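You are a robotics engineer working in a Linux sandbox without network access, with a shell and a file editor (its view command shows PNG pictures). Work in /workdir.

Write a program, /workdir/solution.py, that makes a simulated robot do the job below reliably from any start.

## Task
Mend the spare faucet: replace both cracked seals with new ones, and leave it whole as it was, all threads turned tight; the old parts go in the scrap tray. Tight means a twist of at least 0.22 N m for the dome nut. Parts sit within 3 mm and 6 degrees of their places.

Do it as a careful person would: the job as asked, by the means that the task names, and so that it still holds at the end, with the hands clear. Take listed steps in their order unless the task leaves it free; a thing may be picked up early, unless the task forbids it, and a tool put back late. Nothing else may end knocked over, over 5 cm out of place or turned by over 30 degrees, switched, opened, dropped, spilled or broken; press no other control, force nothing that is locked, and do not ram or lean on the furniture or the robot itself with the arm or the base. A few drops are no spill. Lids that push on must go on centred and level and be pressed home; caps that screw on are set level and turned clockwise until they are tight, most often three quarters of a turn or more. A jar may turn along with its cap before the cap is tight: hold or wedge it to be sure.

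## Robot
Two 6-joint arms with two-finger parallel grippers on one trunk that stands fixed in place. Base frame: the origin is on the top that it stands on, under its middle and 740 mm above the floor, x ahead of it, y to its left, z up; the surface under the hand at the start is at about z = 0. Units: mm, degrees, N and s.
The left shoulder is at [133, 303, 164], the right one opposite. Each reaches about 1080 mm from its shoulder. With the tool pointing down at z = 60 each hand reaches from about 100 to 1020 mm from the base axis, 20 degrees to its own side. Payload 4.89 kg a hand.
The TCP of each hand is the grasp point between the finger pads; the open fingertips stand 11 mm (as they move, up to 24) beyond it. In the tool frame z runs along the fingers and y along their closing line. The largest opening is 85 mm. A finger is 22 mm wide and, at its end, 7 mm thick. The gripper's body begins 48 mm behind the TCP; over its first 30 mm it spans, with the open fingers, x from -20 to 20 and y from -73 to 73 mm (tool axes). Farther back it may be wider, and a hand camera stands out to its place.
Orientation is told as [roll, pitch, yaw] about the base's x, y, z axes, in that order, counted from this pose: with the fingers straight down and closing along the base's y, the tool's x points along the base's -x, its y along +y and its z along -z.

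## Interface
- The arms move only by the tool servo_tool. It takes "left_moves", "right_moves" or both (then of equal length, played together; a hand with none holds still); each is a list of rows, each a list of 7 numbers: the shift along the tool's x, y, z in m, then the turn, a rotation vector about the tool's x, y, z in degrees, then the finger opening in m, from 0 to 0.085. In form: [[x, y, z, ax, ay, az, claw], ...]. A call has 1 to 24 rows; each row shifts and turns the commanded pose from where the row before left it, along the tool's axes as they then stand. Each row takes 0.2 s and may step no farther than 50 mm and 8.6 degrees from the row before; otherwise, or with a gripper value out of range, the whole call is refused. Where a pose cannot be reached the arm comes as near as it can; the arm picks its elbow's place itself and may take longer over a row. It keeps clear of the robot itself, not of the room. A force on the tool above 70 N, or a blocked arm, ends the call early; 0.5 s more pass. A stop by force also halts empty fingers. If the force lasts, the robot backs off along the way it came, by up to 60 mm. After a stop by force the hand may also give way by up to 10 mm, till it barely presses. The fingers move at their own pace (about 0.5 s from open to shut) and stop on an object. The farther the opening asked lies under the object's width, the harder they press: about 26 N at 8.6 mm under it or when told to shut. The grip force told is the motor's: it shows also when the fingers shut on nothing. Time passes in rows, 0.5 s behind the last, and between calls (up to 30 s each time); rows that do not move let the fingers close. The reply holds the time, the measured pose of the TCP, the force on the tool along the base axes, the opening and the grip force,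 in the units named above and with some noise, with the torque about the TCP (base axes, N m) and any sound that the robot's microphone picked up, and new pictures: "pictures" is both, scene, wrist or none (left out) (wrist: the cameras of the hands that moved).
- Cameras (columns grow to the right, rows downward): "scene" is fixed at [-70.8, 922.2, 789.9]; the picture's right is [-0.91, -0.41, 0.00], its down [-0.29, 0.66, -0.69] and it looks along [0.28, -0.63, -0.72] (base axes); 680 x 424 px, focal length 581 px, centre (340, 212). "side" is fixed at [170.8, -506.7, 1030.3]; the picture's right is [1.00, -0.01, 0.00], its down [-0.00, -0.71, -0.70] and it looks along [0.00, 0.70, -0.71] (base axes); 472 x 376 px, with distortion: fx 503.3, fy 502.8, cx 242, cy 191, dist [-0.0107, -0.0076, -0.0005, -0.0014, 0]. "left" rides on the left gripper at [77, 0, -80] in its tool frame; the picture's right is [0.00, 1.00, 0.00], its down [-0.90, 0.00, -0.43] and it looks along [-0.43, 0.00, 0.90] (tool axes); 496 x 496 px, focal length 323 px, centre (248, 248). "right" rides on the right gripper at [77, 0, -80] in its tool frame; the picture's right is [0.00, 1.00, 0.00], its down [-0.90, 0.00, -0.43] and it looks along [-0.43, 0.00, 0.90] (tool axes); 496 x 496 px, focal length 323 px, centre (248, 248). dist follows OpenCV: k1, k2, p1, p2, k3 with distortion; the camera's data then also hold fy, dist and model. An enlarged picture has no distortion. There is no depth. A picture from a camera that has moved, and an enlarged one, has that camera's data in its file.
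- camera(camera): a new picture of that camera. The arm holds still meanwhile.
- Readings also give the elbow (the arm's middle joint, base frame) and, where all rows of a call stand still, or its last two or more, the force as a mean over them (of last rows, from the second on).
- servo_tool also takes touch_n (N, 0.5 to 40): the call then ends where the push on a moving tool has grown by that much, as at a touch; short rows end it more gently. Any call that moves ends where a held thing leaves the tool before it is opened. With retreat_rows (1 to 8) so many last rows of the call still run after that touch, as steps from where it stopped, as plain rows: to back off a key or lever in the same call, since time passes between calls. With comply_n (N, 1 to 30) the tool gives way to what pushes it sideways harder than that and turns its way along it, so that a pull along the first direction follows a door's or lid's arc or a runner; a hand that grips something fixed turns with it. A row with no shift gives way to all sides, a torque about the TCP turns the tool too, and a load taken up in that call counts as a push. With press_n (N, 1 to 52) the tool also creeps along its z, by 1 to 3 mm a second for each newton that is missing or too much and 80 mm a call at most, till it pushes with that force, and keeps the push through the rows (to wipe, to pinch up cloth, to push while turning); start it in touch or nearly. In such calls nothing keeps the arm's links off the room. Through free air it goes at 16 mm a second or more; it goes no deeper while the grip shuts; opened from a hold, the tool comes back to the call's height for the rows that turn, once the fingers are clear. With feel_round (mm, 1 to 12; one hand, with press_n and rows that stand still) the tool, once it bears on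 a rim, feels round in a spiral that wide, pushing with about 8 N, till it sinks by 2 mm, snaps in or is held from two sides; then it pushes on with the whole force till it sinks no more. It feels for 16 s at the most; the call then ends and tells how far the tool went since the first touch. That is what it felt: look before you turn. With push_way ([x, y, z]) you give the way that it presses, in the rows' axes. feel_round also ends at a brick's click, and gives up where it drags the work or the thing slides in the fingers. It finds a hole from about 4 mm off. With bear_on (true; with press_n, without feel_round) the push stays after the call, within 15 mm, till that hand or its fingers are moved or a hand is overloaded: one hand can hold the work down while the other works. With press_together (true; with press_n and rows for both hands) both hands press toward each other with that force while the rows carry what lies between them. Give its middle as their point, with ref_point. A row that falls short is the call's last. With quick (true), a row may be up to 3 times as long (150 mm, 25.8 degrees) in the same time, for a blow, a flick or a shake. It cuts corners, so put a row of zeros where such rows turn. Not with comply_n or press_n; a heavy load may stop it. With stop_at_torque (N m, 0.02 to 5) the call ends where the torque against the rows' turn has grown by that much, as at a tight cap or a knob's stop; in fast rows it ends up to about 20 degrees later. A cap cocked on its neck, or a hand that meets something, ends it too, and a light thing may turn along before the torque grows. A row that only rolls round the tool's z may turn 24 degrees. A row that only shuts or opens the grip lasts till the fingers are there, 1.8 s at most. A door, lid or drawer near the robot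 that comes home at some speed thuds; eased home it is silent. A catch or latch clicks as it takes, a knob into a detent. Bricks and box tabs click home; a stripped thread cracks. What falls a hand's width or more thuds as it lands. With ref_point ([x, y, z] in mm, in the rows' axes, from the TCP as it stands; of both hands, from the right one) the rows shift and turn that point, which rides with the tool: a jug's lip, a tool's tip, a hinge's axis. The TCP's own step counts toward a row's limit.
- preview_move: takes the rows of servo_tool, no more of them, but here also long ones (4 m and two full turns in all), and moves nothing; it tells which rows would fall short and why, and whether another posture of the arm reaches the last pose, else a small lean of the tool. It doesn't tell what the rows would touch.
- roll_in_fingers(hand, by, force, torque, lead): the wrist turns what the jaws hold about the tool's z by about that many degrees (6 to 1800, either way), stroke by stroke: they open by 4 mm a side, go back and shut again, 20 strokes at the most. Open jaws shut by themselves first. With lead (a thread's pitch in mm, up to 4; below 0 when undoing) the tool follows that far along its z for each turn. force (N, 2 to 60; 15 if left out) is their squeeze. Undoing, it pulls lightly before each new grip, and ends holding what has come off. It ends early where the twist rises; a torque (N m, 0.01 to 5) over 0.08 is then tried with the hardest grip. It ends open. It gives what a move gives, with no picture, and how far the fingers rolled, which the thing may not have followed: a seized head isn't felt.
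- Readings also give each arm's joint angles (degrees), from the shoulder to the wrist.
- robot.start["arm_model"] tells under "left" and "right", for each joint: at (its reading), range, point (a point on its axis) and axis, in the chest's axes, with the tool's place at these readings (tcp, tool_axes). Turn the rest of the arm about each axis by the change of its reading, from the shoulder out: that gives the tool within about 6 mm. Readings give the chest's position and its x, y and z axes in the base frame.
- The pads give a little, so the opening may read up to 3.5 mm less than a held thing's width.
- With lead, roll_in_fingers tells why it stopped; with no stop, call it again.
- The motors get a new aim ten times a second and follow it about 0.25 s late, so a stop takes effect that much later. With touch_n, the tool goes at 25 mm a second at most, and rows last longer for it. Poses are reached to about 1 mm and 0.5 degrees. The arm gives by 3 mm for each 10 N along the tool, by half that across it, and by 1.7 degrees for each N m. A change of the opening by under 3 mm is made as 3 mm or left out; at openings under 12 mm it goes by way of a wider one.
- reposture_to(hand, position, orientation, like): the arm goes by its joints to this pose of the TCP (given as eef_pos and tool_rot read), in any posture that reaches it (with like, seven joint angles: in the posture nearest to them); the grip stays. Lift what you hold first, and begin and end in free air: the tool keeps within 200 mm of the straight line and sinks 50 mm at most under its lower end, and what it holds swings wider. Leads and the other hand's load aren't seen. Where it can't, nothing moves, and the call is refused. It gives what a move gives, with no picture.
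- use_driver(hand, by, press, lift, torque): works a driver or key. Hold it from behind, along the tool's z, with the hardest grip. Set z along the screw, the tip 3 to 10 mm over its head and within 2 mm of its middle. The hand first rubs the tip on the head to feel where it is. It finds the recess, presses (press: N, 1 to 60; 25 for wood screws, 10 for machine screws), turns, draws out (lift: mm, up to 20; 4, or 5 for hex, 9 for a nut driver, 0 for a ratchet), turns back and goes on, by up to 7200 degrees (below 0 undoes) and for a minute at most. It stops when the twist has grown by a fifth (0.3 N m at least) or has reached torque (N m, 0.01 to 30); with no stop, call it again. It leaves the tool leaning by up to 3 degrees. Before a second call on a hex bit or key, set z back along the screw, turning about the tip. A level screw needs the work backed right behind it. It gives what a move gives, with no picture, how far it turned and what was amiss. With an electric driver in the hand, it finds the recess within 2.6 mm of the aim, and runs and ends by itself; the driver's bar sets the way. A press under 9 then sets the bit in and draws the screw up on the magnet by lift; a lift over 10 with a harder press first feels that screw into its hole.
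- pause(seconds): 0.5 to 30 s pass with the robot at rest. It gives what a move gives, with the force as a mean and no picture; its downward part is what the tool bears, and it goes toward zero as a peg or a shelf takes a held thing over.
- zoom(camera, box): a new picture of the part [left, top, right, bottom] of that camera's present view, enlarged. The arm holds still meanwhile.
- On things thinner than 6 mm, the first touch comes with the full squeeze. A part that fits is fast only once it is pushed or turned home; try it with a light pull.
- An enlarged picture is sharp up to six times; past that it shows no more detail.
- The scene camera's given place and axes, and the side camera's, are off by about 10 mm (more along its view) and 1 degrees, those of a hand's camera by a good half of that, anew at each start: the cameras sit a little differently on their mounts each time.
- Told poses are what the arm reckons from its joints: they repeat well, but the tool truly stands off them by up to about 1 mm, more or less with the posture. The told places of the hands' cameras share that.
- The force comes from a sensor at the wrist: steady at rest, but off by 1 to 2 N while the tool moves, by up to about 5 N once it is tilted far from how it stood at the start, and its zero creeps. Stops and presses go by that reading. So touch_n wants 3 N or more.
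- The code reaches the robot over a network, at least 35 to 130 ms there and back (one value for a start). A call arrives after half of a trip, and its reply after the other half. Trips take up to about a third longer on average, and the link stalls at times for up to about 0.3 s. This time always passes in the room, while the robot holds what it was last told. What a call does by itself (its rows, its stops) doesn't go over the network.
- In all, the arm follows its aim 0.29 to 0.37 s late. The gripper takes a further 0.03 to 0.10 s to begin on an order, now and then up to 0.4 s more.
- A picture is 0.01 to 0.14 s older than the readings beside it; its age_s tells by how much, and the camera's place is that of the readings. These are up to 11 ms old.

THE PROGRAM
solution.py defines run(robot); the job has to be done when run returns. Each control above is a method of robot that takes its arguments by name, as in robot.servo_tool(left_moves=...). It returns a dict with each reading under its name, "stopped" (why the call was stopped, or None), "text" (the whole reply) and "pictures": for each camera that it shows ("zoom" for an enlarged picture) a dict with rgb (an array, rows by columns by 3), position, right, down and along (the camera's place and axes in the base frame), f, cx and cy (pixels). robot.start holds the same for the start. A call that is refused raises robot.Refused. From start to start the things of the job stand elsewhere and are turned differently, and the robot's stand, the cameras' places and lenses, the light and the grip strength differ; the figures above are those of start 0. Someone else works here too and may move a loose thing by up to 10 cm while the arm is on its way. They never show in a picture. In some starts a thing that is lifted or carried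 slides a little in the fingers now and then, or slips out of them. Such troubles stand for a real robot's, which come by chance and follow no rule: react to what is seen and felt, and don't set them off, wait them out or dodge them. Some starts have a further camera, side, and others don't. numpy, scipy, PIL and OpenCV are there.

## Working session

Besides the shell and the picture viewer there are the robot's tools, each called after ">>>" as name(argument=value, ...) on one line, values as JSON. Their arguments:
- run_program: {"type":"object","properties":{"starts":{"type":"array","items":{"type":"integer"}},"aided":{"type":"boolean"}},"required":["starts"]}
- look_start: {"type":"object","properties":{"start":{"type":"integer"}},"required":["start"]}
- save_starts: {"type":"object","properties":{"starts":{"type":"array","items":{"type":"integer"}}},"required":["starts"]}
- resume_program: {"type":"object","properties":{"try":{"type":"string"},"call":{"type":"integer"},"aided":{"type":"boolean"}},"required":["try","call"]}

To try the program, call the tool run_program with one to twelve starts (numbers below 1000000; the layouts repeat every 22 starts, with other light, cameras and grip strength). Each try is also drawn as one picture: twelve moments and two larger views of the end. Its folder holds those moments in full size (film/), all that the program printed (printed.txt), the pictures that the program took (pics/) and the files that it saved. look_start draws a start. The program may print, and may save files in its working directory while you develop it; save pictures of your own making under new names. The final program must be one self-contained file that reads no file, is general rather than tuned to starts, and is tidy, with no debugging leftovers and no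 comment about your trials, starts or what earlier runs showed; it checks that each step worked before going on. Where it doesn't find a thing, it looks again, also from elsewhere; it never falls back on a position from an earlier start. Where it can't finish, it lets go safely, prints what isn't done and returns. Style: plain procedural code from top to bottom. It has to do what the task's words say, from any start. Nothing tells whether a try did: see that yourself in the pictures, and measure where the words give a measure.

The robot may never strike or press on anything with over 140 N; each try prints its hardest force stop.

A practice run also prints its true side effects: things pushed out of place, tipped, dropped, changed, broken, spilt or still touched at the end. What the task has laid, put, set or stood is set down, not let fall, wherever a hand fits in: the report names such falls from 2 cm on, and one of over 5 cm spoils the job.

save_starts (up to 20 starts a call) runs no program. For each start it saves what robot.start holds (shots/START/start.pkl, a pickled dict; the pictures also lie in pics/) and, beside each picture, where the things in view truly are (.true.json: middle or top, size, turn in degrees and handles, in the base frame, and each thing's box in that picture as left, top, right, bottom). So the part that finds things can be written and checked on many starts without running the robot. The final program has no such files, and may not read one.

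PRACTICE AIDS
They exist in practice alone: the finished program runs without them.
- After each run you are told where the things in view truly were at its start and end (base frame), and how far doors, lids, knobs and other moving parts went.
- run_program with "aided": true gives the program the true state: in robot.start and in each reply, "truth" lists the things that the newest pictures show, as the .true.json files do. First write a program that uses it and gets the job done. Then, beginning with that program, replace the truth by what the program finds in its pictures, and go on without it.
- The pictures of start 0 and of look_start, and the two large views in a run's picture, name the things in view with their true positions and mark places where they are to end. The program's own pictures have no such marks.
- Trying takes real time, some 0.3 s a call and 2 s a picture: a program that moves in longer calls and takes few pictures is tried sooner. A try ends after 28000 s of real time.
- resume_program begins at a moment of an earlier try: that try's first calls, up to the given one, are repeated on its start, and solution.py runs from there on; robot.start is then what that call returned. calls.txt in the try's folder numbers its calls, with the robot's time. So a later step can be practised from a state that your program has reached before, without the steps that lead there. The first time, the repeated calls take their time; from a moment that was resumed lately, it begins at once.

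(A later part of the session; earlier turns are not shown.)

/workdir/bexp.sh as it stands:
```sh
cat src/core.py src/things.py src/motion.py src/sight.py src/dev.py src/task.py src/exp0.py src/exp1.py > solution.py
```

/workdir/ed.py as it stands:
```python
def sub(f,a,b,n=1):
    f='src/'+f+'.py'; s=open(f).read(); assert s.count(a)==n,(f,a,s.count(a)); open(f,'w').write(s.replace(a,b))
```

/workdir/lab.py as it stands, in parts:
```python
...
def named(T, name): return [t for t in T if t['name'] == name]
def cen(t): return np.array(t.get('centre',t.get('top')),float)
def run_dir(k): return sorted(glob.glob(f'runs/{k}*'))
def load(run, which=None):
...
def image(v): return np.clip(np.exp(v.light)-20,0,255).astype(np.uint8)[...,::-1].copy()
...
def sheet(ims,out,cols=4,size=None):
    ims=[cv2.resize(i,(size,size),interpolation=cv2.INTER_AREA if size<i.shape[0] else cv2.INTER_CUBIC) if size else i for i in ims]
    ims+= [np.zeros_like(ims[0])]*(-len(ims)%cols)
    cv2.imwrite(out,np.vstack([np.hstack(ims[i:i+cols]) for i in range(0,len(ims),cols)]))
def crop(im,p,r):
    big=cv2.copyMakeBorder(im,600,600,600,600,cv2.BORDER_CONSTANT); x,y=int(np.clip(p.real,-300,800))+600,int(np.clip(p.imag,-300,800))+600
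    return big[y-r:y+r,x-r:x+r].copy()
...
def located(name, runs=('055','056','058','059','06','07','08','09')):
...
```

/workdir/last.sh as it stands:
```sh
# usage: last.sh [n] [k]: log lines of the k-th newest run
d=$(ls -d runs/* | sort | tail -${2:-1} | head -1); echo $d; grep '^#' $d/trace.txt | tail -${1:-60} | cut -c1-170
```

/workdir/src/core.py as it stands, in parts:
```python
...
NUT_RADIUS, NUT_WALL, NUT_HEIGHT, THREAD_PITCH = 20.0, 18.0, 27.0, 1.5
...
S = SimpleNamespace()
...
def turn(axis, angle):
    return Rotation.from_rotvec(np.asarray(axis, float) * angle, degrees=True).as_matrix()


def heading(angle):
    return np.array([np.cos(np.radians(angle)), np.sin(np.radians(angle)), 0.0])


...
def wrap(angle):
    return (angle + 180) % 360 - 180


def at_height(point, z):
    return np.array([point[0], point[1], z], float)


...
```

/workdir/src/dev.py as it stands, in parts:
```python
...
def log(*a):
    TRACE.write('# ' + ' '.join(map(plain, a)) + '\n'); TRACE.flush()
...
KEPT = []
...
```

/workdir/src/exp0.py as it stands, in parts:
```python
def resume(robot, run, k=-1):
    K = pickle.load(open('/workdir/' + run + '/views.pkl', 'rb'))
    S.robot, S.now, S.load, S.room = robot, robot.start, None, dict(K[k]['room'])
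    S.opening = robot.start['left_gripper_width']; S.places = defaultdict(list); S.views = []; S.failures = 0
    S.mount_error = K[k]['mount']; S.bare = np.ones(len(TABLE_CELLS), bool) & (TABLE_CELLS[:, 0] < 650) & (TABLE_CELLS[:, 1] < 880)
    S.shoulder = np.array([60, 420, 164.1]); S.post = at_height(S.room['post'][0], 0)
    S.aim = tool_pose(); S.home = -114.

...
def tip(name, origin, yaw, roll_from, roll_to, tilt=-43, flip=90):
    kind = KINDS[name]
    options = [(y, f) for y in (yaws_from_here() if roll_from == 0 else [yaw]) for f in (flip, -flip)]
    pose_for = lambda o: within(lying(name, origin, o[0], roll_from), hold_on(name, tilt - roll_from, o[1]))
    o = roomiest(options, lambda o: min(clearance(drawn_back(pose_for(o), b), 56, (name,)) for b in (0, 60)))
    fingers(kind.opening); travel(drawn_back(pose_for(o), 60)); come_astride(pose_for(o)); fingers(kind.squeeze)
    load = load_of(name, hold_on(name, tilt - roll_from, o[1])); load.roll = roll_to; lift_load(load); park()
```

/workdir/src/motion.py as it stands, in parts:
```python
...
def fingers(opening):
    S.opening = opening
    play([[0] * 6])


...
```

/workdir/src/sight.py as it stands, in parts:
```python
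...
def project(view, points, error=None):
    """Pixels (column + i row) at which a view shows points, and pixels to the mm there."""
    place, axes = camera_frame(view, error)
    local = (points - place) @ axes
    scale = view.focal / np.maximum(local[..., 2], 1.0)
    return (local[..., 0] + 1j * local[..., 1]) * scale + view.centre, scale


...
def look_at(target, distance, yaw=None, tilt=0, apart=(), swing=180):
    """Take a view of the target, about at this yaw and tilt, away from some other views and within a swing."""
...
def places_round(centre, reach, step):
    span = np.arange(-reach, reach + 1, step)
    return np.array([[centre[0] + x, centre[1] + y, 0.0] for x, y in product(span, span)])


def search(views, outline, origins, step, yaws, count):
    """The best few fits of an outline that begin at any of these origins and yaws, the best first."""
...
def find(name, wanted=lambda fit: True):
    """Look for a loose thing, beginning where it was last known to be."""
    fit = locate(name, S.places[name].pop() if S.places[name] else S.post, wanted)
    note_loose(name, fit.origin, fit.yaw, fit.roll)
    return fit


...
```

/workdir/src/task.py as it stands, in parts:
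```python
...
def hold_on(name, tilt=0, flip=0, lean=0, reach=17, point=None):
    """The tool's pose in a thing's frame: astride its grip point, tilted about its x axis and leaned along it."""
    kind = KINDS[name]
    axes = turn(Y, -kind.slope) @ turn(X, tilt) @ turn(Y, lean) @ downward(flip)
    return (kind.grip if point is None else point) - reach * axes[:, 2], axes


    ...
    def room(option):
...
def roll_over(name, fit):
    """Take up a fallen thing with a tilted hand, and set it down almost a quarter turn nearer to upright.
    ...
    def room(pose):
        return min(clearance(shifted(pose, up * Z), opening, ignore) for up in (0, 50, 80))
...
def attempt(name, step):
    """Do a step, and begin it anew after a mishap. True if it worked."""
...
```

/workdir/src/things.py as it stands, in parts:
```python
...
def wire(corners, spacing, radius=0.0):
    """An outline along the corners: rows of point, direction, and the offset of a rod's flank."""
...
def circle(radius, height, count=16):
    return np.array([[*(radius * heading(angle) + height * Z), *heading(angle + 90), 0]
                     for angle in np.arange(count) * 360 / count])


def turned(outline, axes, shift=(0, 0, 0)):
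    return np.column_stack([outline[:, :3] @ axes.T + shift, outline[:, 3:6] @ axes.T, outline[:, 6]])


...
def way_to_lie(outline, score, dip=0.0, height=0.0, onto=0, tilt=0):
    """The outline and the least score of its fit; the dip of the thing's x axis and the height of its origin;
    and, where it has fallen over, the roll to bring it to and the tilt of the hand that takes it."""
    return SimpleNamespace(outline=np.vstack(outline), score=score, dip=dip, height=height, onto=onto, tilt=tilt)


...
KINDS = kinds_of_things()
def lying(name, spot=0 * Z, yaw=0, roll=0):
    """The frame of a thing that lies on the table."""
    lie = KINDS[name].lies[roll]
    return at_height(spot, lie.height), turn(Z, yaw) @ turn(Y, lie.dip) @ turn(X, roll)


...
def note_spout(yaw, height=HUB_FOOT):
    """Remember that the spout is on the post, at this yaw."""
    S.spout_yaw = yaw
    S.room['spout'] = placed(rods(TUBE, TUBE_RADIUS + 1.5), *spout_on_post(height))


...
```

```bash
cd /workdir; cat > src/exp1.py <<'EOF'
def run(robot):
    resume(robot, 'runs/062_start0'); note_spout(-43., 75); fingers(54)
    p = np.array([371., 527, 15])
    for yaw, tilt, d in ((0, 0, 340), (60, 0, 250), (60, -15, 250), (-60, 0, 250), (-60, -15, 250), (180, 0, 430)):
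        look_at(p, d, yaw, tilt)
    print(named(KEPT[-1]['truth'], 'dome nut')[0])
EOF
sh bexp.sh; tail -1 runs/063_start0/calls.txt; tail -8 runs/063_start0/trace.txt | cut -c1-200
```

```text
601 1106.3 s servo_tool
1091.8 p[362.7, 545.7, 339.2] r[-0.2, 25.5, 179.7] F[0.8, -1.4, -0.4] T[0.18, 0.06, 0.06] w55.9/0.1 q-67.0 e[0.8, -0.3, -0.4]  
1094.9 p[370.5, 594.0, 76.0] r[-0.1, 43.0, 119.0] F[1.8, -0.5, 0.1] T[0.02, 0.19, -0.11] w55.9/0.1 q-74.1 e[0.2, -0.1, -0.3]  
1095.9 p[379.5, 577.2, 56.0] r[0.0, 43.0, 119.1] F[1.6, -0.8, 0.3] T[0.06, 0.18, -0.09] w55.9/0.0 q-71.9 e[-0.1, -0.2, 0.2]  
1098.0 p[389.6, 557.6, 32.2] r[0.0, 43.0, 119.1] F[2.1, -0.3, 0.1] T[-0.01, 0.23, -0.14] w55.9/0.0 q-69.4 e[-0.6, -0.7, -0.2] {'touch_n': 5} 
1099.1 p[389.6, 557.7, 32.4] r[-0.1, 43.0, 119.1] F[2.0, 0.1, 0.6] T[-0.02, 0.22, -0.13] w39.6/25.3 q-69.4 e[-0.6, -0.6, -0.0]  
1100.6 p[389.8, 557.6, 82.0] r[0.0, 43.0, 119.1] F[2.1, -0.7, -1.1] T[-0.01, 0.2, -0.15] w39.6/26.1 q-69.3 e[-0.4, -0.7, -0.4]  
# park nut [401.4, 605.4, 0.0] 90
1106.3 p[376.2, 578.8, 67.0] r[32.7, -21.9, 155.1] F[1.2, 0.3, 1.1] T[-0.01, 0.1, -0.04] w24.7/0.2 q-44.5 e[-37.6, -26.6, -10.6]  stopped in row 12 (left hand): the held thing left the tool; the comma
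```

>>> resume_program(try="063_start0", call=601, aided=true)

```text
start 0: the program ran to its end; ended at 1134 s after 15 calls; force stops 0; side effects: none; picture: runs/064_start0/film.png
truly, at the start (base frame, mm): seal middle [78.0, 102.0, 5.0], turned 112.0 degrees; swivel spout middle [226.0, 455.0, 89.0], turned -114.0 degrees; seal middle [356.0, 307.0, 5.0], turned 36.0 degrees; dome nut middle [255.0, 520.0, 115.0], turned -90.0 degrees; cracked seal middle [255.0, 520.0, 97.0], turned -90.0 degrees; fix scrap top [138.0, 256.0, 4.0], turned -43.0 degrees; spares block middle [250.0, 45.0, 10.0], turned -90.0 degrees; leaflet middle [577.0, 265.0, 133.0], turned -99.0 degrees; vent cap middle [315.0, -175.0, 8.0], turned -90.0 degrees; seedling pot middle [240.0, -215.0, 24.0], turned -90.0 degrees; seedling pot middle [313.0, -255.0, 24.0], turned -90.0 degrees
truly, at the end (base frame, mm): seal middle [78.0, 102.0, 5.0], turned 112.0 degrees; swivel spout middle [310.0, 471.0, 110.0], turned -42.0 degrees; seal middle [255.0, 520.0, 49.0], turned -17.0 degrees; dome nut middle [479.0, 575.0, 14.0], turned 127.0 degrees; cracked seal middle [116.0, 272.0, 9.0], turned 15.0 degrees; cracked seal middle [159.0, 245.0, 9.0], turned -15.0 degrees; fix scrap top [139.0, 256.0, 4.0], turned -43.0 degrees; seedling pot middle [313.0, -335.0, 24.0], turned -90.0 degrees; seedling pot middle [313.0, -255.0, 24.0], turned -90.0 degrees; pot deck middle [435.0, -325.0, 13.0], turned -90.0 degrees; seedling pot middle [240.0, -375.0, 24.0], turned -90.0 degrees; seedling pot middle [240.0, -295.0, 24.0], turned -90.0 degrees; leaflet middle [630.0, -500.0, 133.0], turned -90.0 degrees; leaflet middle [577.0, 265.0, 133.0], turned -99.0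 degrees
{'name': 'dome nut', 'centre': [479.0, 575.0, 14.0], 'size': [40.0, 40.0, 27.0], 'yaw': 127.0, 'tilt': 0, 'foot_top_z': [0.0, 27.0]}
```

```bash
cd /workdir; cat > t10.py <<'EOF'
from lab import *
ims=[]
for r in ('063','064'):
  K,V=load(run_dir(r)[0])
  for i in range(6):
    t=named(K[i]['truth'],'dome nut')[0]; v=V[i]
    p,s=project(v,cen(t))
    ims.append(cv2.resize(crop(image(v),p,int(35*s)),(240,240),interpolation=cv2.INTER_CUBIC))
sheet([np.clip(i*1.3,0,255).astype(np.uint8) for i in ims],'o.png',6)
EOF
python3 t10.py
```

```text
(no output)
```

View /workdir/o.png

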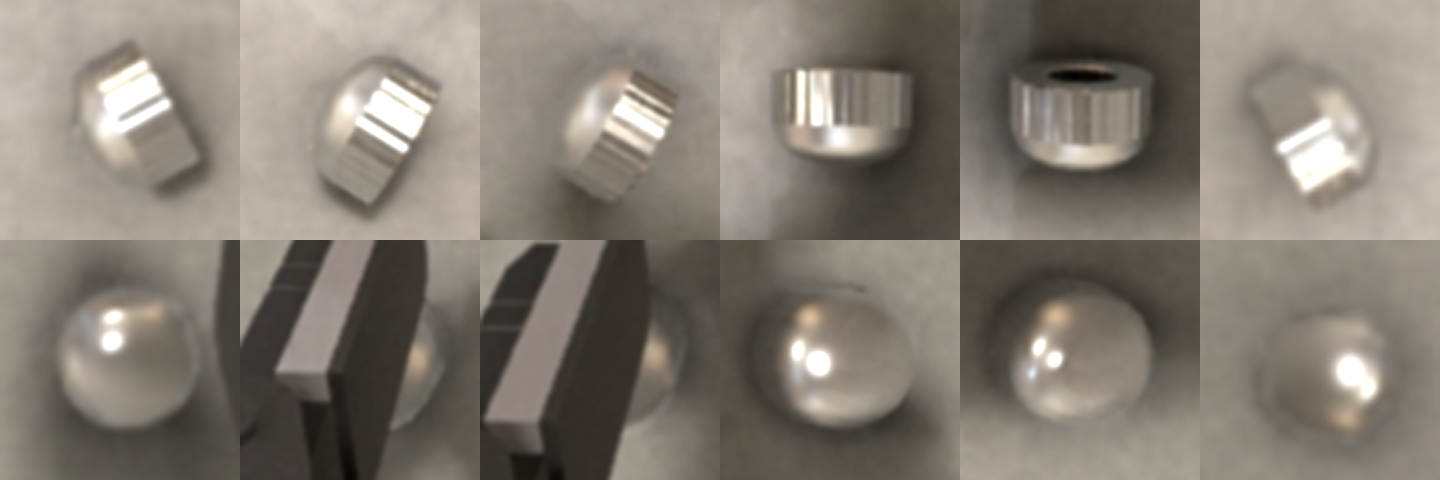

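```bash
cd /workdir; cat > e1.py <<'EOF'
from ed import sub
sub('core',"NUT_RADIUS, NUT_WALL, NUT_HEIGHT, THREAD_PITCH = 20.0, 18.0, 27.0, 1.5","NUT_RADIUS, NUT_BORE, NUT_WALL, NUT_HEIGHT, THREAD_PITCH = 20.0, 10.0, 16.0, 27.0, 1.5")
sub('things','''    flank = [circle(NUT_RADIUS, 0), wire([0 * Z, NUT_WALL * Z], 4, NUT_RADIUS), wire(dome, 4)]
''','''    knurl = [wire(NUT_RADIUS * heading(angle) + np.outer([2, NUT_WALL - 2], Z), 4) for angle in range(45, 136, 15)]
    flank = [circle(NUT_RADIUS, 0)[1:8], circle(NUT_RADIUS, NUT_WALL)[2:7], wire([0 * Z, NUT_WALL * Z], 5, NUT_RADIUS),
             wire(dome, 8), *knurl]
''')
sub('things',"circle(10, 0)]","circle(NUT_BORE, 0)]")
EOF
python3 e1.py; cat > t9.py <<'EOF'
from lab import *
cases=located('nut')+[('runs/063_start0',[0,1,2]),('runs/063_start0',[0,3,4]),('runs/063_start0',[0,0,0]),('runs/063_start0',[0,5,5]),('runs/064_start0',[0,3,4]),('runs/064_start0',[0,0,0]),('runs/064_start0',[0,5,5])]
if len(sys.argv)>1: cases=eval(sys.argv[1])
for run,idx in cases:
    K,V=load(run,idx); S.post=at_height(S.room['post'][0],0)
    T=named(K[idx[-1]]['truth'],'dome nut')[0]; close=[V[i] for i in idx[1:]]
    roll=90 if 45<T['tilt']<135 else 0
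    axes=lying('nut',yaw=T['yaw'],roll=roll)[1]; origin=at_height(cen(T)-axes@[0,0,13.5],0)
    res=[]
    for r in (0,90,180):
        foot,ax=lying('nut',roll=r); o=turned(KINDS['nut'].lies[r].outline,ax,foot)
        f=search(close,o,places_round(origin,24,4),4,np.arange(0,360,15) if r==90 else (0,),3)[0]; e=(f.origin-origin)
        res.append(f"{r}: {f.score:.2f} e{e[:2].round(1)} {wrap(f.yaw-T['yaw']) if r==90 else 0:.1f}")
    print(run[5:],T['tilt'],' | '.join(res))
EOF
python3 t9.py
```

```text
055_start2 0 0: 0.40 e[3.5 1.5] 0.0 | 90: 0.20 e[-7.9  7.6] 20.5 | 180: 0.22 e[-5.7 -0.4] 0.0
056_start1 0 0: 0.43 e[4.4 0.1] 0.0 | 90: 0.21 e[-5.3  9. ] 25.3 | 180: 0.23 e[5.9 1.2] 0.0
056_start4 0 0: 0.31 e[3.5 3.7] 0.0 | 90: 0.17 e[ 8.3 -2.1] -51.4 | 180: 0.16 e[3.5 3.5] 0.0
056_start5 0 0: 0.46 e[2.9 3.7] 0.0 | 90: 0.20 e[ 5.6 -5.3] 153.5 | 180: 0.24 e[-6.1  0.8] 0.0
056_start6 0 0: 0.49 e[-2.5  2. ] 0.0 | 90: 0.25 e[-12.2   1.9] 48.4 | 180: 0.31 e[-1.5  7. ] 0.0
058_start1 0 0: 0.38 e[0.4 0.1] 0.0 | 90: 0.18 e[ 9.3 -4. ] -174.8 | 180: 0.23 e[0.3 0.5] 0.0
059_start3 0 0: 0.53 e[3.7 2.1] 0.0 | 90: 0.24 e[-7.8  7.1] 144.9 | 180: 0.28 e[4.7 3.6] 0.0
062_start0 0 0: 0.45 e[1.7 4. ] 0.0 | 90: 0.22 e[-10.8   8.7] 30.9 | 180: 0.23 e[-7.1  3.1] 0.0
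062_start0 90 0: 0.43 e[ 0.6 -2.5] 0.0 | 90: 0.49 e[-1.2 -0.3] 0.6 | 180: 0.28 e[  6.9 -12.7] 0.0
063_start0 90 0: 0.30 e[ 4.8 -4.2] 0.0 | 90: 0.44 e[0.6 1.2] 1.8 | 180: 0.24 e[ 1.7 -6.4] 0.0
063_start0 90 0: 0.44 e[ 4.2 -9.2] 0.0 | 90: 0.51 e[-1.1  0.5] 0.7 | 180: 0.33 e[ 7.9 -6.4] 0.0
063_start0 90 0: 0.41 e[ 7.4 -1.9] 0.0 | 90: 0.51 e[5.1 4.5] 1.8 | 180: 0.32 e[9.6 0.2] 0.0
063_start0 90 0: 0.40 e[ 5.4 -2.8] 0.0 | 90: 0.41 e[-2.  -0.3] -0.2 | 180: 0.29 e[ 5.5 -2.7] 0.0
064_start0 0 0: 0.57 e[-1.6  0.6] 0.0 | 90: 0.23 e[2.1 4.9] 168.6 | 180: 0.28 e[-7.5 -0.1] 0.0
064_start0 0 0: 0.55 e[-2.2  0.7] 0.0 | 90: 0.26 e[-16.6 -14.8] 96.1 | 180: 0.30 e[-6.7  1. ] 0.0
064_start0 0 0: 0.39 e[-0.6  3.9] 0.0 | 90: 0.24 e[-1.7  4.7] 123.8 | 180: 0.30 e[-12.2  -0.4] 0.0
```

```bash
cd /workdir; cat > e1.py <<'EOF'
from ed import sub
sub('things',"way_to_lie(flank, 0.32, 0, NUT_RADIUS","way_to_lie(flank, 0.34, 0, NUT_RADIUS")
sub('things',"circle(NUT_BORE, 0)], 0.32","circle(NUT_BORE, 0)], 0.42")
sub('things',"way_to_lie(flank, 0.27, 2.8","way_to_lie(flank, 0.29, 2.8",2)
sub('sight','''    fits.sort(key=lambda fit: -fit.worth)
''','''    fits.sort(key=lambda fit: -fit.worth - 0.6 * (fit.roll != 0 and name == 'nut'))
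''')
EOF
python3 e1.py; cat > src/exp1.py <<'EOF'
def run(robot):
    resume(robot, 'runs/062_start0'); note_spout(-43., 75); fingers(54)
    S.places['nut'].append(np.array([479., 575, 0]))
    def make():
        for _ in range(3):
            fit = find('nut')
            t = named(KEPT[-1]['truth'], 'dome nut')[0]
            if t['tilt'] > 135: break
            tip('nut', fit.origin, fit.yaw, fit.roll, fit.roll + 90)
    attempt('make', make)
    p = S.places['nut'][-1] + 15 * Z
    for yaw, tilt, d in ((0, 0, 340), (60, 0, 250), (60, -15, 250), (-60, 0, 250), (-60, -15, 250), (180, 0, 430)):
        look_at(p, d, yaw, tilt)
    print(named(KEPT[-1]['truth'], 'dome nut')[0])
EOF
sh bexp.sh; tail -1 runs/064_start0/calls.txt
```

```text
616 1133.7 s camera
```

>>> resume_program(try="064_start0", call=616, aided=true)

```text
start 0: the program ran to its end; ended at 1346 s after 114 calls; force stops 0; side effects: none; picture: runs/065_start0/film.png
truly, at the start (base frame, mm): seal middle [78.0, 102.0, 5.0], turned 112.0 degrees; swivel spout middle [226.0, 455.0, 89.0], turned -114.0 degrees; seal middle [356.0, 307.0, 5.0], turned 36.0 degrees; dome nut middle [255.0, 520.0, 115.0], turned -90.0 degrees; cracked seal middle [255.0, 520.0, 97.0], turned -90.0 degrees; fix scrap top [138.0, 256.0, 4.0], turned -43.0 degrees; spares block middle [250.0, 45.0, 10.0], turned -90.0 degrees; leaflet middle [577.0, 265.0, 133.0], turned -99.0 degrees; vent cap middle [315.0, -175.0, 8.0], turned -90.0 degrees; seedling pot middle [240.0, -215.0, 24.0], turned -90.0 degrees; seedling pot middle [313.0, -255.0, 24.0], turned -90.0 degrees
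truly, at the end (base frame, mm): seal middle [78.0, 102.0, 5.0], turned 112.0 degrees; swivel spout middle [310.0, 471.0, 110.0], turned -42.0 degrees; seal middle [255.0, 520.0, 49.0], turned -17.0 degrees; dome nut middle [415.0, 602.0, 20.0], turned 90.0 degrees; cracked seal middle [116.0, 272.0, 9.0], turned 15.0 degrees; cracked seal middle [159.0, 245.0, 9.0], turned -15.0 degrees; fix scrap top [139.0, 256.0, 4.0], turned -43.0 degrees; seedling pot middle [313.0, -335.0, 24.0], turned -90.0 degrees; seedling pot middle [313.0, -255.0, 24.0], turned -90.0 degrees; pot deck middle [435.0, -325.0, 13.0], turned -90.0 degrees; seedling pot middle [240.0, -375.0, 24.0], turned -90.0 degrees; seedling pot middle [240.0, -295.0, 24.0], turned -90.0 degrees; leaflet middle [630.0, -500.0, 133.0], turned -90.0 degrees
Trying to make: the fingers came down on something
Trying to make: the nut slipped out of the fingers
Trying to make: there is no room for the hand
Trying to make: there is no room for the hand
Trying to make: there is no room for the hand
{'name': 'dome nut', 'centre': [415.0, 602.0, 20.0], 'size': [40.0, 40.0, 27.0], 'yaw': 90.0, 'tilt': 90, 'foot_top_z': [-3.0, 43.0]}
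```

```bash
cd /workdir; sh last.sh 60 | sed 's/\.00//g; s/, /,/g'
```

```text
runs/065_start0
# located nut [477.8,574.9,0.0] 0 0 0.47 [TRUE,[479,575,14],127,0]
# park nut [389.4,556.7,0.0] 90
# laid at 2.51
# view 3 [353.8,557.0,234.3]
#   sight nut [[[195,501],0,0,0.79,0,1],[[202,505],0,180,0.62,0,1],[[210,500],227,90,0.39,0,1]]
# view 4 [350.8,557.6,160.2]
# view 5 [427.8,557.4,158.4]
#   sight nut [[[385,560],0,0,0.48,1,1],[[385,560],0,0,0.48,1,1],[[384,557],0,180,0.30,1,1]]
# located nut [385.2,560.0,0.0] 0 0 0.48 [TRUE,[383,557,14],153,0]
# TROUBLE the fingers came down on something [408.8,560.5,35.9]
# == make 1 1192.10
# view 6 [420.8,559.5,234.9]
#   sight nut [[[199,501],0,0,0.80,0,1],[[205,505],0,180,0.62,0,1],[[194,495],184,90,0.35,0,1]]
# view 7 [435.1,620.6,160.5]
# view 8 [358.3,621.1,159.0]
#   sight nut [[[399,621],0,0,0.44,1,1],[[399,621],0,0,0.44,1,1],[[389,626],55,90,0.22,1,1]]
# located nut [399.0,620.7,0.0] 0 0 0.44 [TRUE,[397,617,14],150,0]
# park nut [389.4,556.7,0.0] 90
# TROUBLE the nut slipped out of the fingers [400.4,563.7,72.8]
# == make 2 1220.40
# view 9 [366.0,563.8,234.9]
#   sight nut [[[295,565],356,90,0.37,0,0],[[324,394],23,90,0.37,1,1],[[348,361],48,90,0.30,1,1]]
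# view 10 [297.9,367.5,177.2]
# view 11 [363.9,363.6,175.1]
#   sight nut [[[293,413],177,90,0.27,0,0],[[323,402],188,90,0.21,1,1],[[321,376],176,90,0.13,1,1]]
# view 12 [349.8,523.4,160.5]
# view 13 [416.3,484.1,158.9]
#   sight nut [[[379,504],0,0,0.51,1,1],[[383,501],0,180,0.34,1,1],[[383,501],0,180,0.34,1,1]]
# located nut [379.4,503.7,0.0] 0 0 0.51 [TRUE,[378,502,14],-91,0]
# park nut [401.4,605.4,0.0] 90
# laid at 3.61
# view 14 [365.5,605.6,234.8]
#   sight nut [[[400,608],88,90,0.44,1,1],[[416,608],269,90,0.36,1,1],[[297,407],27,90,0.34,1,0]]
# view 15 [374.4,608.0,176.9]
# view 16 [451.5,608.4,175.5]
#   sight nut [[[400,605],88,90,0.43,1,1],[[416,604],269,90,0.37,1,1],[[416,604],270,90,0.37,1,1]]
# located nut [399.8,604.7,0.0] 88.15 90 0.43 [TRUE,[415,602,20],90,90]
# TROUBLE there is no room for the hand [451.5,608.4,175.5]
# == make 3 1297.60
# view 17 [365.4,604.8,235.4]
#   sight nut [[[400,604],90,90,0.48,1,1],[[294,564],0,90,0.38,0,0],[[416,604],270,90,0.38,1,1]]
# view 18 [374.3,603.3,177.3]
# view 19 [451.9,603.6,175.2]
#   sight nut [[[400,605],89,90,0.47,1,1],[[416,604],269,90,0.42,1,1],[[416,604],269,90,0.42,1,1]]
# located nut [399.8,604.6,0.0] 88.81 90 0.47 [TRUE,[415,602,20],90,90]
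# TROUBLE there is no room for the hand [451.9,603.6,175.2]
# == make 4 1307.50
# view 20 [365.5,604.3,235.5]
#   sight nut [[[399,604],90,90,0.50,1,1],[[415,604],271,90,0.40,1,1],[[295,565],-2,90,0.35,0,0]]
# view 21 [373.5,603.5,176.3]
# view 22 [450.4,604.3,175.5]
#   sight nut [[[400,605],88,90,0.43,1,1],[[416,605],269,90,0.39,1,1],[[416,605],269,90,0.39,1,1]]
# located nut [400.1,604.8,0.0] 88.32 90 0.43 [TRUE,[415,602,20],90,90]
# TROUBLE there is no room for the hand [450.4,604.3,175.5]
# view 23 [434.5,605.6,249.5]
# view 24 [417.5,635.5,159.3]
# view 25 [398.6,601.5,163.3]
# view 26 [417.3,574.4,159.7]
# view 27 [398.2,608.7,163.6]
# view 28 [365.5,606.1,339.7]
```

```bash
cd /workdir; cat > e1.py <<'EOF'
from ed import sub
sub('things','''def way_to_lie(outline, score, dip=0.0, height=0.0, onto=0, tilt=0):
    """The outline and the least score of its fit; the dip of the thing's x axis and the height of its origin;
    and, where it has fallen over, the roll to bring it to and the tilt of the hand that takes it."""
    return SimpleNamespace(outline=np.vstack(outline), score=score, dip=dip, height=height, onto=onto, tilt=tilt)
''','''def way_to_lie(outline, score, dip=0.0, height=0.0, onto=0, tilts=(0, 0)):
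    """The outline and the least score of its fit; the dip of the thing's x axis and the height of its origin; and
    for a fallen thing the roll to bring it to, with the tilts of the hand that takes it up and sets it down."""
    return SimpleNamespace(outline=np.vstack(outline), score=score, dip=dip, height=height, onto=onto, tilts=tilts)
''')
sub('things',"RING_RADIUS, 0, 30)","RING_RADIUS, 0, (30, -30))")
sub('things',"NUT_RADIUS, 0, 39)","NUT_RADIUS, 0, (33, -33))")
sub('things',"NUT_HEIGHT, 90, 39)","NUT_HEIGHT, 90, (48, -50))")
sub('things',"HUB_RADIUS, 0, 32)","HUB_RADIUS, 0, (32, -50))",2)
sub('task',"kind.lies[roll].tilt - roll","kind.lies[roll].tilts[0] - roll")
sub('task',"product((lie.tilt, 15, 0, -15)","product((lie.tilts[0], 15, 0, -15)")
sub('task','''    if tilt == lie.tilt:
        load.roll, load.hold = lie.onto, hold_on(name, side * (tilt + 12) - fit.roll, flip, lean)
''','''    if tilt == lie.tilts[0]:
        load.roll, load.hold = lie.onto, hold_on(name, side * lie.tilts[1] - lie.onto, flip, lean)
''')
EOF
python3 e1.py; cat > src/exp1.py <<'EOF'
def run(robot):
    resume(robot, 'runs/062_start0'); note_spout(-43., 75); fingers(54)
    S.places['nut'].append(np.array([415., 602, 0]))
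    def make():
        for _ in range(4):
            fit = find('nut')
            t = named(KEPT[-1]['truth'], 'dome nut')[0]
            if t['tilt'] > 135: break
            if fit.roll == 0:
                tip('nut', fit.origin, fit.yaw, 0, 90)
                continue
            fit.origin = fit.origin + turn(Z, fit.yaw) @ [0, -20, 0]; fit.yaw += 180
            roll_over('nut', fit)
    attempt('make', make)
    log('== made', S.now['time_s'])
    attempt('fetch', fetch_nut)
EOF
sh bexp.sh; tail -1 runs/065_start0/calls.txt
```

```text
730 1345.7 s camera
```

>>> resume_program(try="065_start0", call=730, aided=true)

```text
start 0: the program ran to its end; ended at 1943 s after 313 calls; force stops 0; side effects: none; picture: runs/066_start0/film.png
truly, at the start (base frame, mm): seal middle [78.0, 102.0, 5.0], turned 112.0 degrees; swivel spout middle [226.0, 455.0, 89.0], turned -114.0 degrees; seal middle [356.0, 307.0, 5.0], turned 36.0 degrees; dome nut middle [255.0, 520.0, 115.0], turned -90.0 degrees; cracked seal middle [255.0, 520.0, 97.0], turned -90.0 degrees; fix scrap top [138.0, 256.0, 4.0], turned -43.0 degrees; spares block middle [250.0, 45.0, 10.0], turned -90.0 degrees; leaflet middle [577.0, 265.0, 133.0], turned -99.0 degrees; vent cap middle [315.0, -175.0, 8.0], turned -90.0 degrees; seedling pot middle [240.0, -215.0, 24.0], turned -90.0 degrees; seedling pot middle [313.0, -255.0, 24.0], turned -90.0 degrees
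truly, at the end (base frame, mm): seal middle [78.0, 102.0, 5.0], turned 112.0 degrees; swivel spout middle [307.0, 468.0, 110.0], turned -45.0 degrees; dome nut middle [410.0, 523.0, 14.0], turned -95.0 degrees; cracked seal middle [116.0, 272.0, 9.0], turned 15.0 degrees; cracked seal middle [159.0, 245.0, 9.0], turned -15.0 degrees; fix scrap top [139.0, 256.0, 4.0], turned -43.0 degrees; seedling pot middle [313.0, -335.0, 24.0], turned -90.0 degrees; seedling pot middle [313.0, -255.0, 24.0], turned -90.0 degrees; pot deck middle [435.0, -325.0, 13.0], turned -90.0 degrees; seedling pot middle [240.0, -375.0, 24.0], turned -90.0 degrees; seedling pot middle [240.0, -295.0, 24.0], turned -90.0 degrees; leaflet middle [630.0, -500.0, 133.0], turned -90.0 degrees; leaflet middle [577.0, 265.0, 133.0], turned -99.0 degrees
Trying to fetch: the nut slipped out of the fingers
Trying to fetch: the arm could not get there
Trying to fetch: the arm could not get there
Trying to fetch: the nut slipped out of the fingers
Trying to fetch: the nut does not stay upright
```

```bash
cd /workdir; sh last.sh 90 | sed 's/\.00//g; s/, /,/g' | grep -v "# view"
```

```text
runs/066_start0
#   sight nut [[[487,592],0,180,0.54,1,1],[[487,592],0,180,0.54,1,1],[[492,601],0,0,0.44,0,1]]
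# located nut [486.5,592.2,0.0] 0 180 0.54 [TRUE,[488,592,14],-51,180]
# roll over [48,0,165,-90]
# park nut [389.4,556.7,0.0] 30
# laid at 1.37
#   sight nut [[[197,501],0,0,0.80,0,1],[[408,522],0,180,0.62,1,1],[[203,505],0,180,0.62,0,1]]
#   sight nut [[[408,521],0,180,0.61,1,1],[[408,521],0,180,0.61,1,1],[[408,521],0,0,0.49,1,1]]
# located nut [407.5,521.0,0.0] 0 180 0.61 [TRUE,[409,521,14],-172,180]
# roll over [48,0,105,-90]
# park nut [374.4,640.7,0.0] 60
# laid at 0.47
#   sight nut [[[204,462],0,0,0.57,0,1],[[417,626],0,0,0.56,0,1],[[422,622],238,90,0.41,1,1]]
#   sight nut [[[413,618],0,180,0.59,1,1],[[413,618],0,180,0.59,1,1],[[417,626],0,0,0.41,1,1]]
# located nut [412.7,617.9,0.0] 0 180 0.59 [TRUE,[414,618,14],142,180]
# roll over [48,0,120,-90]
# park nut [369.2,719.6,0.0] 90
# laid at -0.53
#   sight nut [[[416,728],0,0,0.60,0,1],[[412,719],0,180,0.59,1,1],[[422,722],238,90,0.35,0,1]]
#   sight nut [[[412,718],0,180,0.48,1,1],[[418,727],0,0,0.39,0,1],[[417,727],0,0,0.39,0,1]]
# located nut [412.1,718.4,0.0] 0 180 0.48 [TRUE,[414,718,14],99,180]
# roll over [48,0,150,-90]
# park nut [389.4,556.7,0.0] 30
# laid at 1.47
#   sight nut [[[197,501],0,0,0.80,0,1],[[203,504],0,180,0.62,0,1],[[410,523],0,180,0.60,1,1]]
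#   sight nut [[[409,523],0,180,0.54,1,1],[[409,523],0,180,0.54,1,1],[[409,523],0,0,0.42,1,1]]
# located nut [408.9,522.6,0.0] 0 180 0.54 [TRUE,[411,522,14],-55,180]
# roll over [48,0,105,-90]
# park nut [374.4,640.7,0.0] 60
# TROUBLE the nut slipped out of the fingers [373.7,641.6,54.5]
# == fetch 4 1752.40
#   sight nut [[[408,637],0,0,0.57,0,1],[[204,461],0,0,0.54,0,1],[[404,628],0,180,0.49,1,1]]
#   sight nut [[[403,629],0,180,0.54,1,1],[[403,629],0,180,0.54,1,1],[[408,636],0,0,0.42,1,1]]
# located nut [403.4,629.0,0.0] 0 180 0.54 [TRUE,[405,629,14],-78,180]
# roll over [48,0,165,-90]
# park nut [394.2,520.4,0.0] -150
# laid at 2.17
#   sight nut [[[198,520],0,180,0.61,0,1],[[373,558],0,180,0.50,1,1],[[193,511],0,0,0.48,0,1]]
#   sight nut [[[373,556],0,180,0.69,1,1],[[373,557],0,0,0.59,1,1],[[365,559],78,90,0.28,1,1]]
# located nut [373.2,556.3,0.0] 0 180 0.69 [TRUE,[374,557,14],-18,180]
# roll over [48,0,-150,-90]
# park nut [447.3,572.2,0.0] 0
# laid at 1.07
#   sight nut [[[447,531],0,0,0.65,1,1],[[447,532],0,180,0.72,1,1],[[443,525],139,90,0.35,1,1]]
#   sight nut [[[446,532],0,180,0.63,1,1],[[446,532],0,180,0.63,1,1],[[446,533],0,0,0.49,1,1]]
# located nut [446.3,531.8,0.0] 0 180 0.63 [TRUE,[448,531,14],119,180]
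# roll over [48,0,120,-90]
# park nut [394.2,520.4,0.0] -150
# laid at 1.87
#   sight nut [[[191,518],0,0,0.66,0,1],[[198,520],0,180,0.61,0,1],[[194,510],0,0,0.49,0,1]]
#   sight nut [[[376,559],0,180,0.70,1,1],[[377,559],0,0,0.56,1,1],[[369,561],83,90,0.31,1,1]]
# located nut [376.4,559.2,0.0] 0 180 0.70 [TRUE,[378,560,14],-161,180]
# roll over [48,0,-150,-90]
# park nut [374.4,640.7,0.0] 60
# laid at 0.37
#   sight nut [[[420,624],0,0,0.56,0,1],[[203,461],0,0,0.52,0,1],[[208,474],0,180,0.47,0,0]]
#   sight nut [[[416,616],0,180,0.61,1,1],[[416,616],0,180,0.60,1,1],[[416,616],0,0,0.46,1,1]]
# located nut [415.6,615.9,0.0] 0 180 0.61 [TRUE,[418,616,14],35,180]
# roll over [48,0,165,-90]
# park nut [389.4,556.7,0.0] 30
# laid at 0.07
# TROUBLE the nut does not stay upright [368.8,590.9,63.8]
```

```bash
cd /workdir; grep -n -B3 "could not get there" runs/066_start0/trace.txt | cut -c1-250 | head -8; cat > e1.py <<'EOF'
from ed import sub
sub('things',"NUT_HEIGHT, 90, (48, -50))","NUT_HEIGHT, 90, (50, -39))")
sub('things',"squeeze=25, grip=11 * Z","squeeze=25, grip=9 * Z")
EOF
python3 e1.py; cat > src/exp1.py <<'EOF'
def run(robot):
    resume(robot, 'runs/062_start0'); note_spout(-45., 75); fingers(54)
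    S.places['nut'].append(np.array([410., 523, 0]))
    def once():
        fit = find('nut')
        t = named(KEPT[-1]['truth'], 'dome nut')[0]; print(t['tilt'], fit.roll, round(fit.yaw - t['yaw']), end=' | ')
        if fit.roll == 0:
            return tip('nut', fit.origin, fit.yaw, 0, 90)
        if fit.roll == 90 and k < 6:
            fit.origin = fit.origin + turn(Z, fit.yaw) @ [0, -18, 0]; fit.yaw += 180
        roll_over('nut', fit)
    for k in range(9):
        attempt('once', once)
    print(named(robot.camera(camera='left')['truth'], 'dome nut'))
EOF
sh bexp.sh; tail -1 runs/066_start0/calls.txt
```

```text
149-# roll over [48, 0, 90, -90]
150-1559.5 p[456.4, 622.8, 169.8] r[-0.1, -4.6, -45.2] F[0.9, -1.4, 0.5] T[0.21, 0.11, -0.02] w56.4/0.1 q-47.2 e[-0.4, 0.2, 0.0]  
151-1563.2 p[517.6, 600.1, 84.4] r[-7.5, 41.5, -6.9] F[0.8, -0.4, 1.3] T[0.08, 0.0, -0.03] w56.4/0.1 q-29.2 e[-26.1, 7.4, 16.9]  stopped in row 12 (left hand): the arm was blocked (hand on something  | the left wrist leant on something, up to 68 N | 
152:# TROUBLE the arm could not get there [517.6, 600.1, 84.4]
--
164-# roll over [48, 0, 105, -90]
165-1574.2 p[445.3, 592.0, 158.5] r[0.1, -4.6, 0.0] F[1.1, -1.6, 0.9] T[0.24, 0.17, 0.0] w56.4/0.0 q-44.5 e[-0.4, -0.7, -0.3]   | hardest press of base, trunk or arm so far: 73 N | stops so far: 2
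166-1577.4 p[518.9, 607.1, 81.2] r[-2.0, 43.7, 13.9] F[1.2, -0.1, 1.2] T[0.06, 0.04, -0.03] w56.4/0.0 q-32.5 e[-22.9, 0.1, 13.7]  stopped in row 9 (left hand): the arm was blocked (hand on something o | the left wrist leant on something, up to 137 N 
1043 1943.0 s servo_tool
```

>>> resume_program(try="066_start0", call=1043, aided=true)

```text
start 0: the program ran to its end; ended at 3185 s after 1159 calls; force stops 1, the hardest at 70 N; side effects: pressed on wallx- with the arm or base; picture: runs/067_start0/film.png
truly, at the start (base frame, mm): seal middle [78.0, 102.0, 5.0], turned 112.0 degrees; swivel spout middle [226.0, 455.0, 89.0], turned -114.0 degrees; seal middle [356.0, 307.0, 5.0], turned 36.0 degrees; dome nut middle [255.0, 520.0, 115.0], turned -90.0 degrees; cracked seal middle [255.0, 520.0, 97.0], turned -90.0 degrees; fix scrap top [138.0, 256.0, 4.0], turned -43.0 degrees; spares block middle [250.0, 45.0, 10.0], turned -90.0 degrees; leaflet middle [577.0, 265.0, 133.0], turned -99.0 degrees; vent cap middle [315.0, -175.0, 8.0], turned -90.0 degrees; seedling pot middle [240.0, -215.0, 24.0], turned -90.0 degrees; seedling pot middle [313.0, -255.0, 24.0], turned -90.0 degrees
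truly, at the end (base frame, mm): seal middle [78.0, 102.0, 5.0], turned 112.0 degrees; swivel spout middle [308.0, 470.0, 110.0], turned -44.0 degrees; seal middle [255.0, 520.0, 49.0], turned -17.0 degrees; dome nut middle [410.0, 528.0, 14.0], turned -105.0 degrees; cracked seal middle [116.0, 272.0, 9.0], turned 15.0 degrees; cracked seal middle [159.0, 245.0, 9.0], turned -15.0 degrees; fix scrap top [139.0, 256.0, 4.0], turned -43.0 degrees; leaflet middle [567.0, 150.0, 133.0], turned -106.0 degrees; scrap tray middle [139.0, 256.0, 11.0], turned -43.0 degrees; seedling pot middle [313.0, -335.0, 24.0], turned -90.0 degrees; seedling pot middle [313.0, -255.0, 24.0], turned -90.0 degrees; spares block middle [250.0, 45.0, 10.0], turned -90.0 degrees; pot deck middle [435.0, -325.0, 13.0], turned -90.0 degrees; seedling pot middle [240.0, -375.0, 24.0], turned -90.0 degrees; seedling pot middle [240.0, -295.0, 24.0], turned -90.0 degrees; leaflet middle [630.0, -500.0, 133.0], turned -90.0 degrees
Trying to once: the nut is nowhere to be seen
Trying to once: the nut is nowhere to be seen
Trying to once: the nut is nowhere to be seen
Trying to once: the nut is nowhere to be seen
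Trying to once: the nut is nowhere to be seen
Trying to once: the nut is nowhere to be seen
Trying to once: the nut is nowhere to be seen
Trying to once: the nut is nowhere to be seen
Trying to once: the nut is nowhere to be seen
Trying to once: the nut is nowhere to be seen
Trying to once: the nut is nowhere to be seen
Trying to once: the nut is nowhere to be seen
Trying to once: the nut is nowhere to be seen
Trying to once: the nut is nowhere to be seen
Trying to once: the nut is nowhere to be seen
Trying to once: the nut is nowhere to be seen
Trying to once: the nut is nowhere to be seen
Trying to once: the nut is nowhere to be seen
Trying to once: the nut is nowhere to be seen
Trying to once: the nut is nowhere to be seen
Trying to once: the nut is nowhere to be seen
Trying to once: the nut is nowhere to be seen
Trying to once: the nut is nowhere to be seen
Trying to once: the nut is nowhere to be seen
Trying to once: the nut is nowhere to be seen
Trying to once: the nut is nowhere to be seen
Trying to once: the nut is nowhere to be seen
Trying to once: the nut is nowhere to be seen
Trying to once: the nut is nowhere to be seen
Trying to once: the nut is nowhere to be seen
Trying to once: the nut is nowhere to be seen
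Trying to once: the nut is nowhere to be seen
Trying to once: the nut is nowhere to be seen
Trying to once: the nut is nowhere to be seen
Trying to once: the nut is nowhere to be seen
Trying to once: the nut is nowhere to be seen
Trying to once: the nut is nowhere to be seen
Trying to once: the nut is nowhere to be seen
Trying to once: the nut is nowhere to be seen
Trying to once: the nut is nowhere to be seen
Trying to once: the nut is nowhere to be seen
Trying to once: the nut is nowhere to be seen
Trying to once: the nut is nowhere to be seen
Trying to once: the nut is nowhere to be seen
Trying to once: the nut is nowhere to be seen
[{'name': 'dome nut', 'centre': [410.0, 528.0, 14.0], 'size': [40.0, 40.0, 27.0], 'yaw': -105.0, 'tilt': 180, 'foot_top_z': [0.0, 27.0]}]
```

```bash
cd /workdir; sh last.sh 190 | sed 's/\.00//g; s/, /,/g' | grep -v "# view\|sight\|=="
```

```text
runs/067_start0
# TROUBLE the nut is nowhere to be seen [458.3,543.3,259.4]
# TROUBLE the nut is nowhere to be seen [437.3,507.2,239.9]
# TROUBLE the nut is nowhere to be seen [426.6,479.9,228.3]
# TROUBLE the nut is nowhere to be seen [418.7,458.3,218.2]
# TROUBLE the nut is nowhere to be seen [413.0,441.2,212.4]
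# TROUBLE the nut is nowhere to be seen [407.8,430.4,206.6]
# TROUBLE the nut is nowhere to be seen [402.3,423.9,202.6]
# TROUBLE the nut is nowhere to be seen [397.9,421.2,200.2]
# TROUBLE the nut is nowhere to be seen [394.4,417.5,201.2]
# TROUBLE the nut is nowhere to be seen [392.1,415.7,200.6]
# TROUBLE the nut is nowhere to be seen [389.1,413.1,200.4]
# TROUBLE the nut is nowhere to be seen [387.3,411.3,200.2]
# TROUBLE the nut is nowhere to be seen [385.8,409.7,200.5]
# TROUBLE the nut is nowhere to be seen [384.2,409.0,201.4]
# TROUBLE the nut is nowhere to be seen [383.8,407.4,200.6]
# TROUBLE the nut is nowhere to be seen [383.1,406.6,200.4]
# TROUBLE the nut is nowhere to be seen [382.1,405.8,200.1]
# TROUBLE the nut is nowhere to be seen [381.6,406.0,200.2]
# TROUBLE the nut is nowhere to be seen [381.3,405.5,200.0]
# TROUBLE the nut is nowhere to be seen [380.5,404.9,200.5]
# TROUBLE the nut is nowhere to be seen [381.0,404.5,201.1]
# TROUBLE the nut is nowhere to be seen [381.1,403.8,200.5]
# TROUBLE the nut is nowhere to be seen [380.6,404.0,200.0]
# TROUBLE the nut is nowhere to be seen [381.0,403.4,200.5]
# TROUBLE the nut is nowhere to be seen [380.3,403.2,201.1]
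# TROUBLE the nut is nowhere to be seen [380.5,402.6,200.4]
# TROUBLE the nut is nowhere to be seen [380.2,404.0,200.9]
# TROUBLE the nut is nowhere to be seen [380.1,403.5,201.1]
# TROUBLE the nut is nowhere to be seen [380.5,403.7,200.4]
# TROUBLE the nut is nowhere to be seen [380.1,402.9,200.6]
# TROUBLE the nut is nowhere to be seen [380.6,403.8,200.1]
# TROUBLE the nut is nowhere to be seen [380.5,403.0,201.0]
# TROUBLE the nut is nowhere to be seen [380.2,403.6,200.1]
# TROUBLE the nut is nowhere to be seen [380.5,403.2,200.5]
# TROUBLE the nut is nowhere to be seen [380.1,403.6,200.6]
# TROUBLE the nut is nowhere to be seen [380.2,402.9,201.0]
# TROUBLE the nut is nowhere to be seen [379.9,403.3,200.9]
# TROUBLE the nut is nowhere to be seen [380.5,402.9,200.6]
# TROUBLE the nut is nowhere to be seen [379.8,403.5,201.6]
# TROUBLE the nut is nowhere to be seen [380.2,402.8,200.3]
# TROUBLE the nut is nowhere to be seen [379.8,403.0,200.5]
# TROUBLE the nut is nowhere to be seen [380.3,402.8,200.0]
# TROUBLE the nut is nowhere to be seen [380.3,402.9,201.1]
# TROUBLE the nut is nowhere to be seen [380.3,402.5,200.5]
# TROUBLE the nut is nowhere to be seen [380.7,403.8,200.6]
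```

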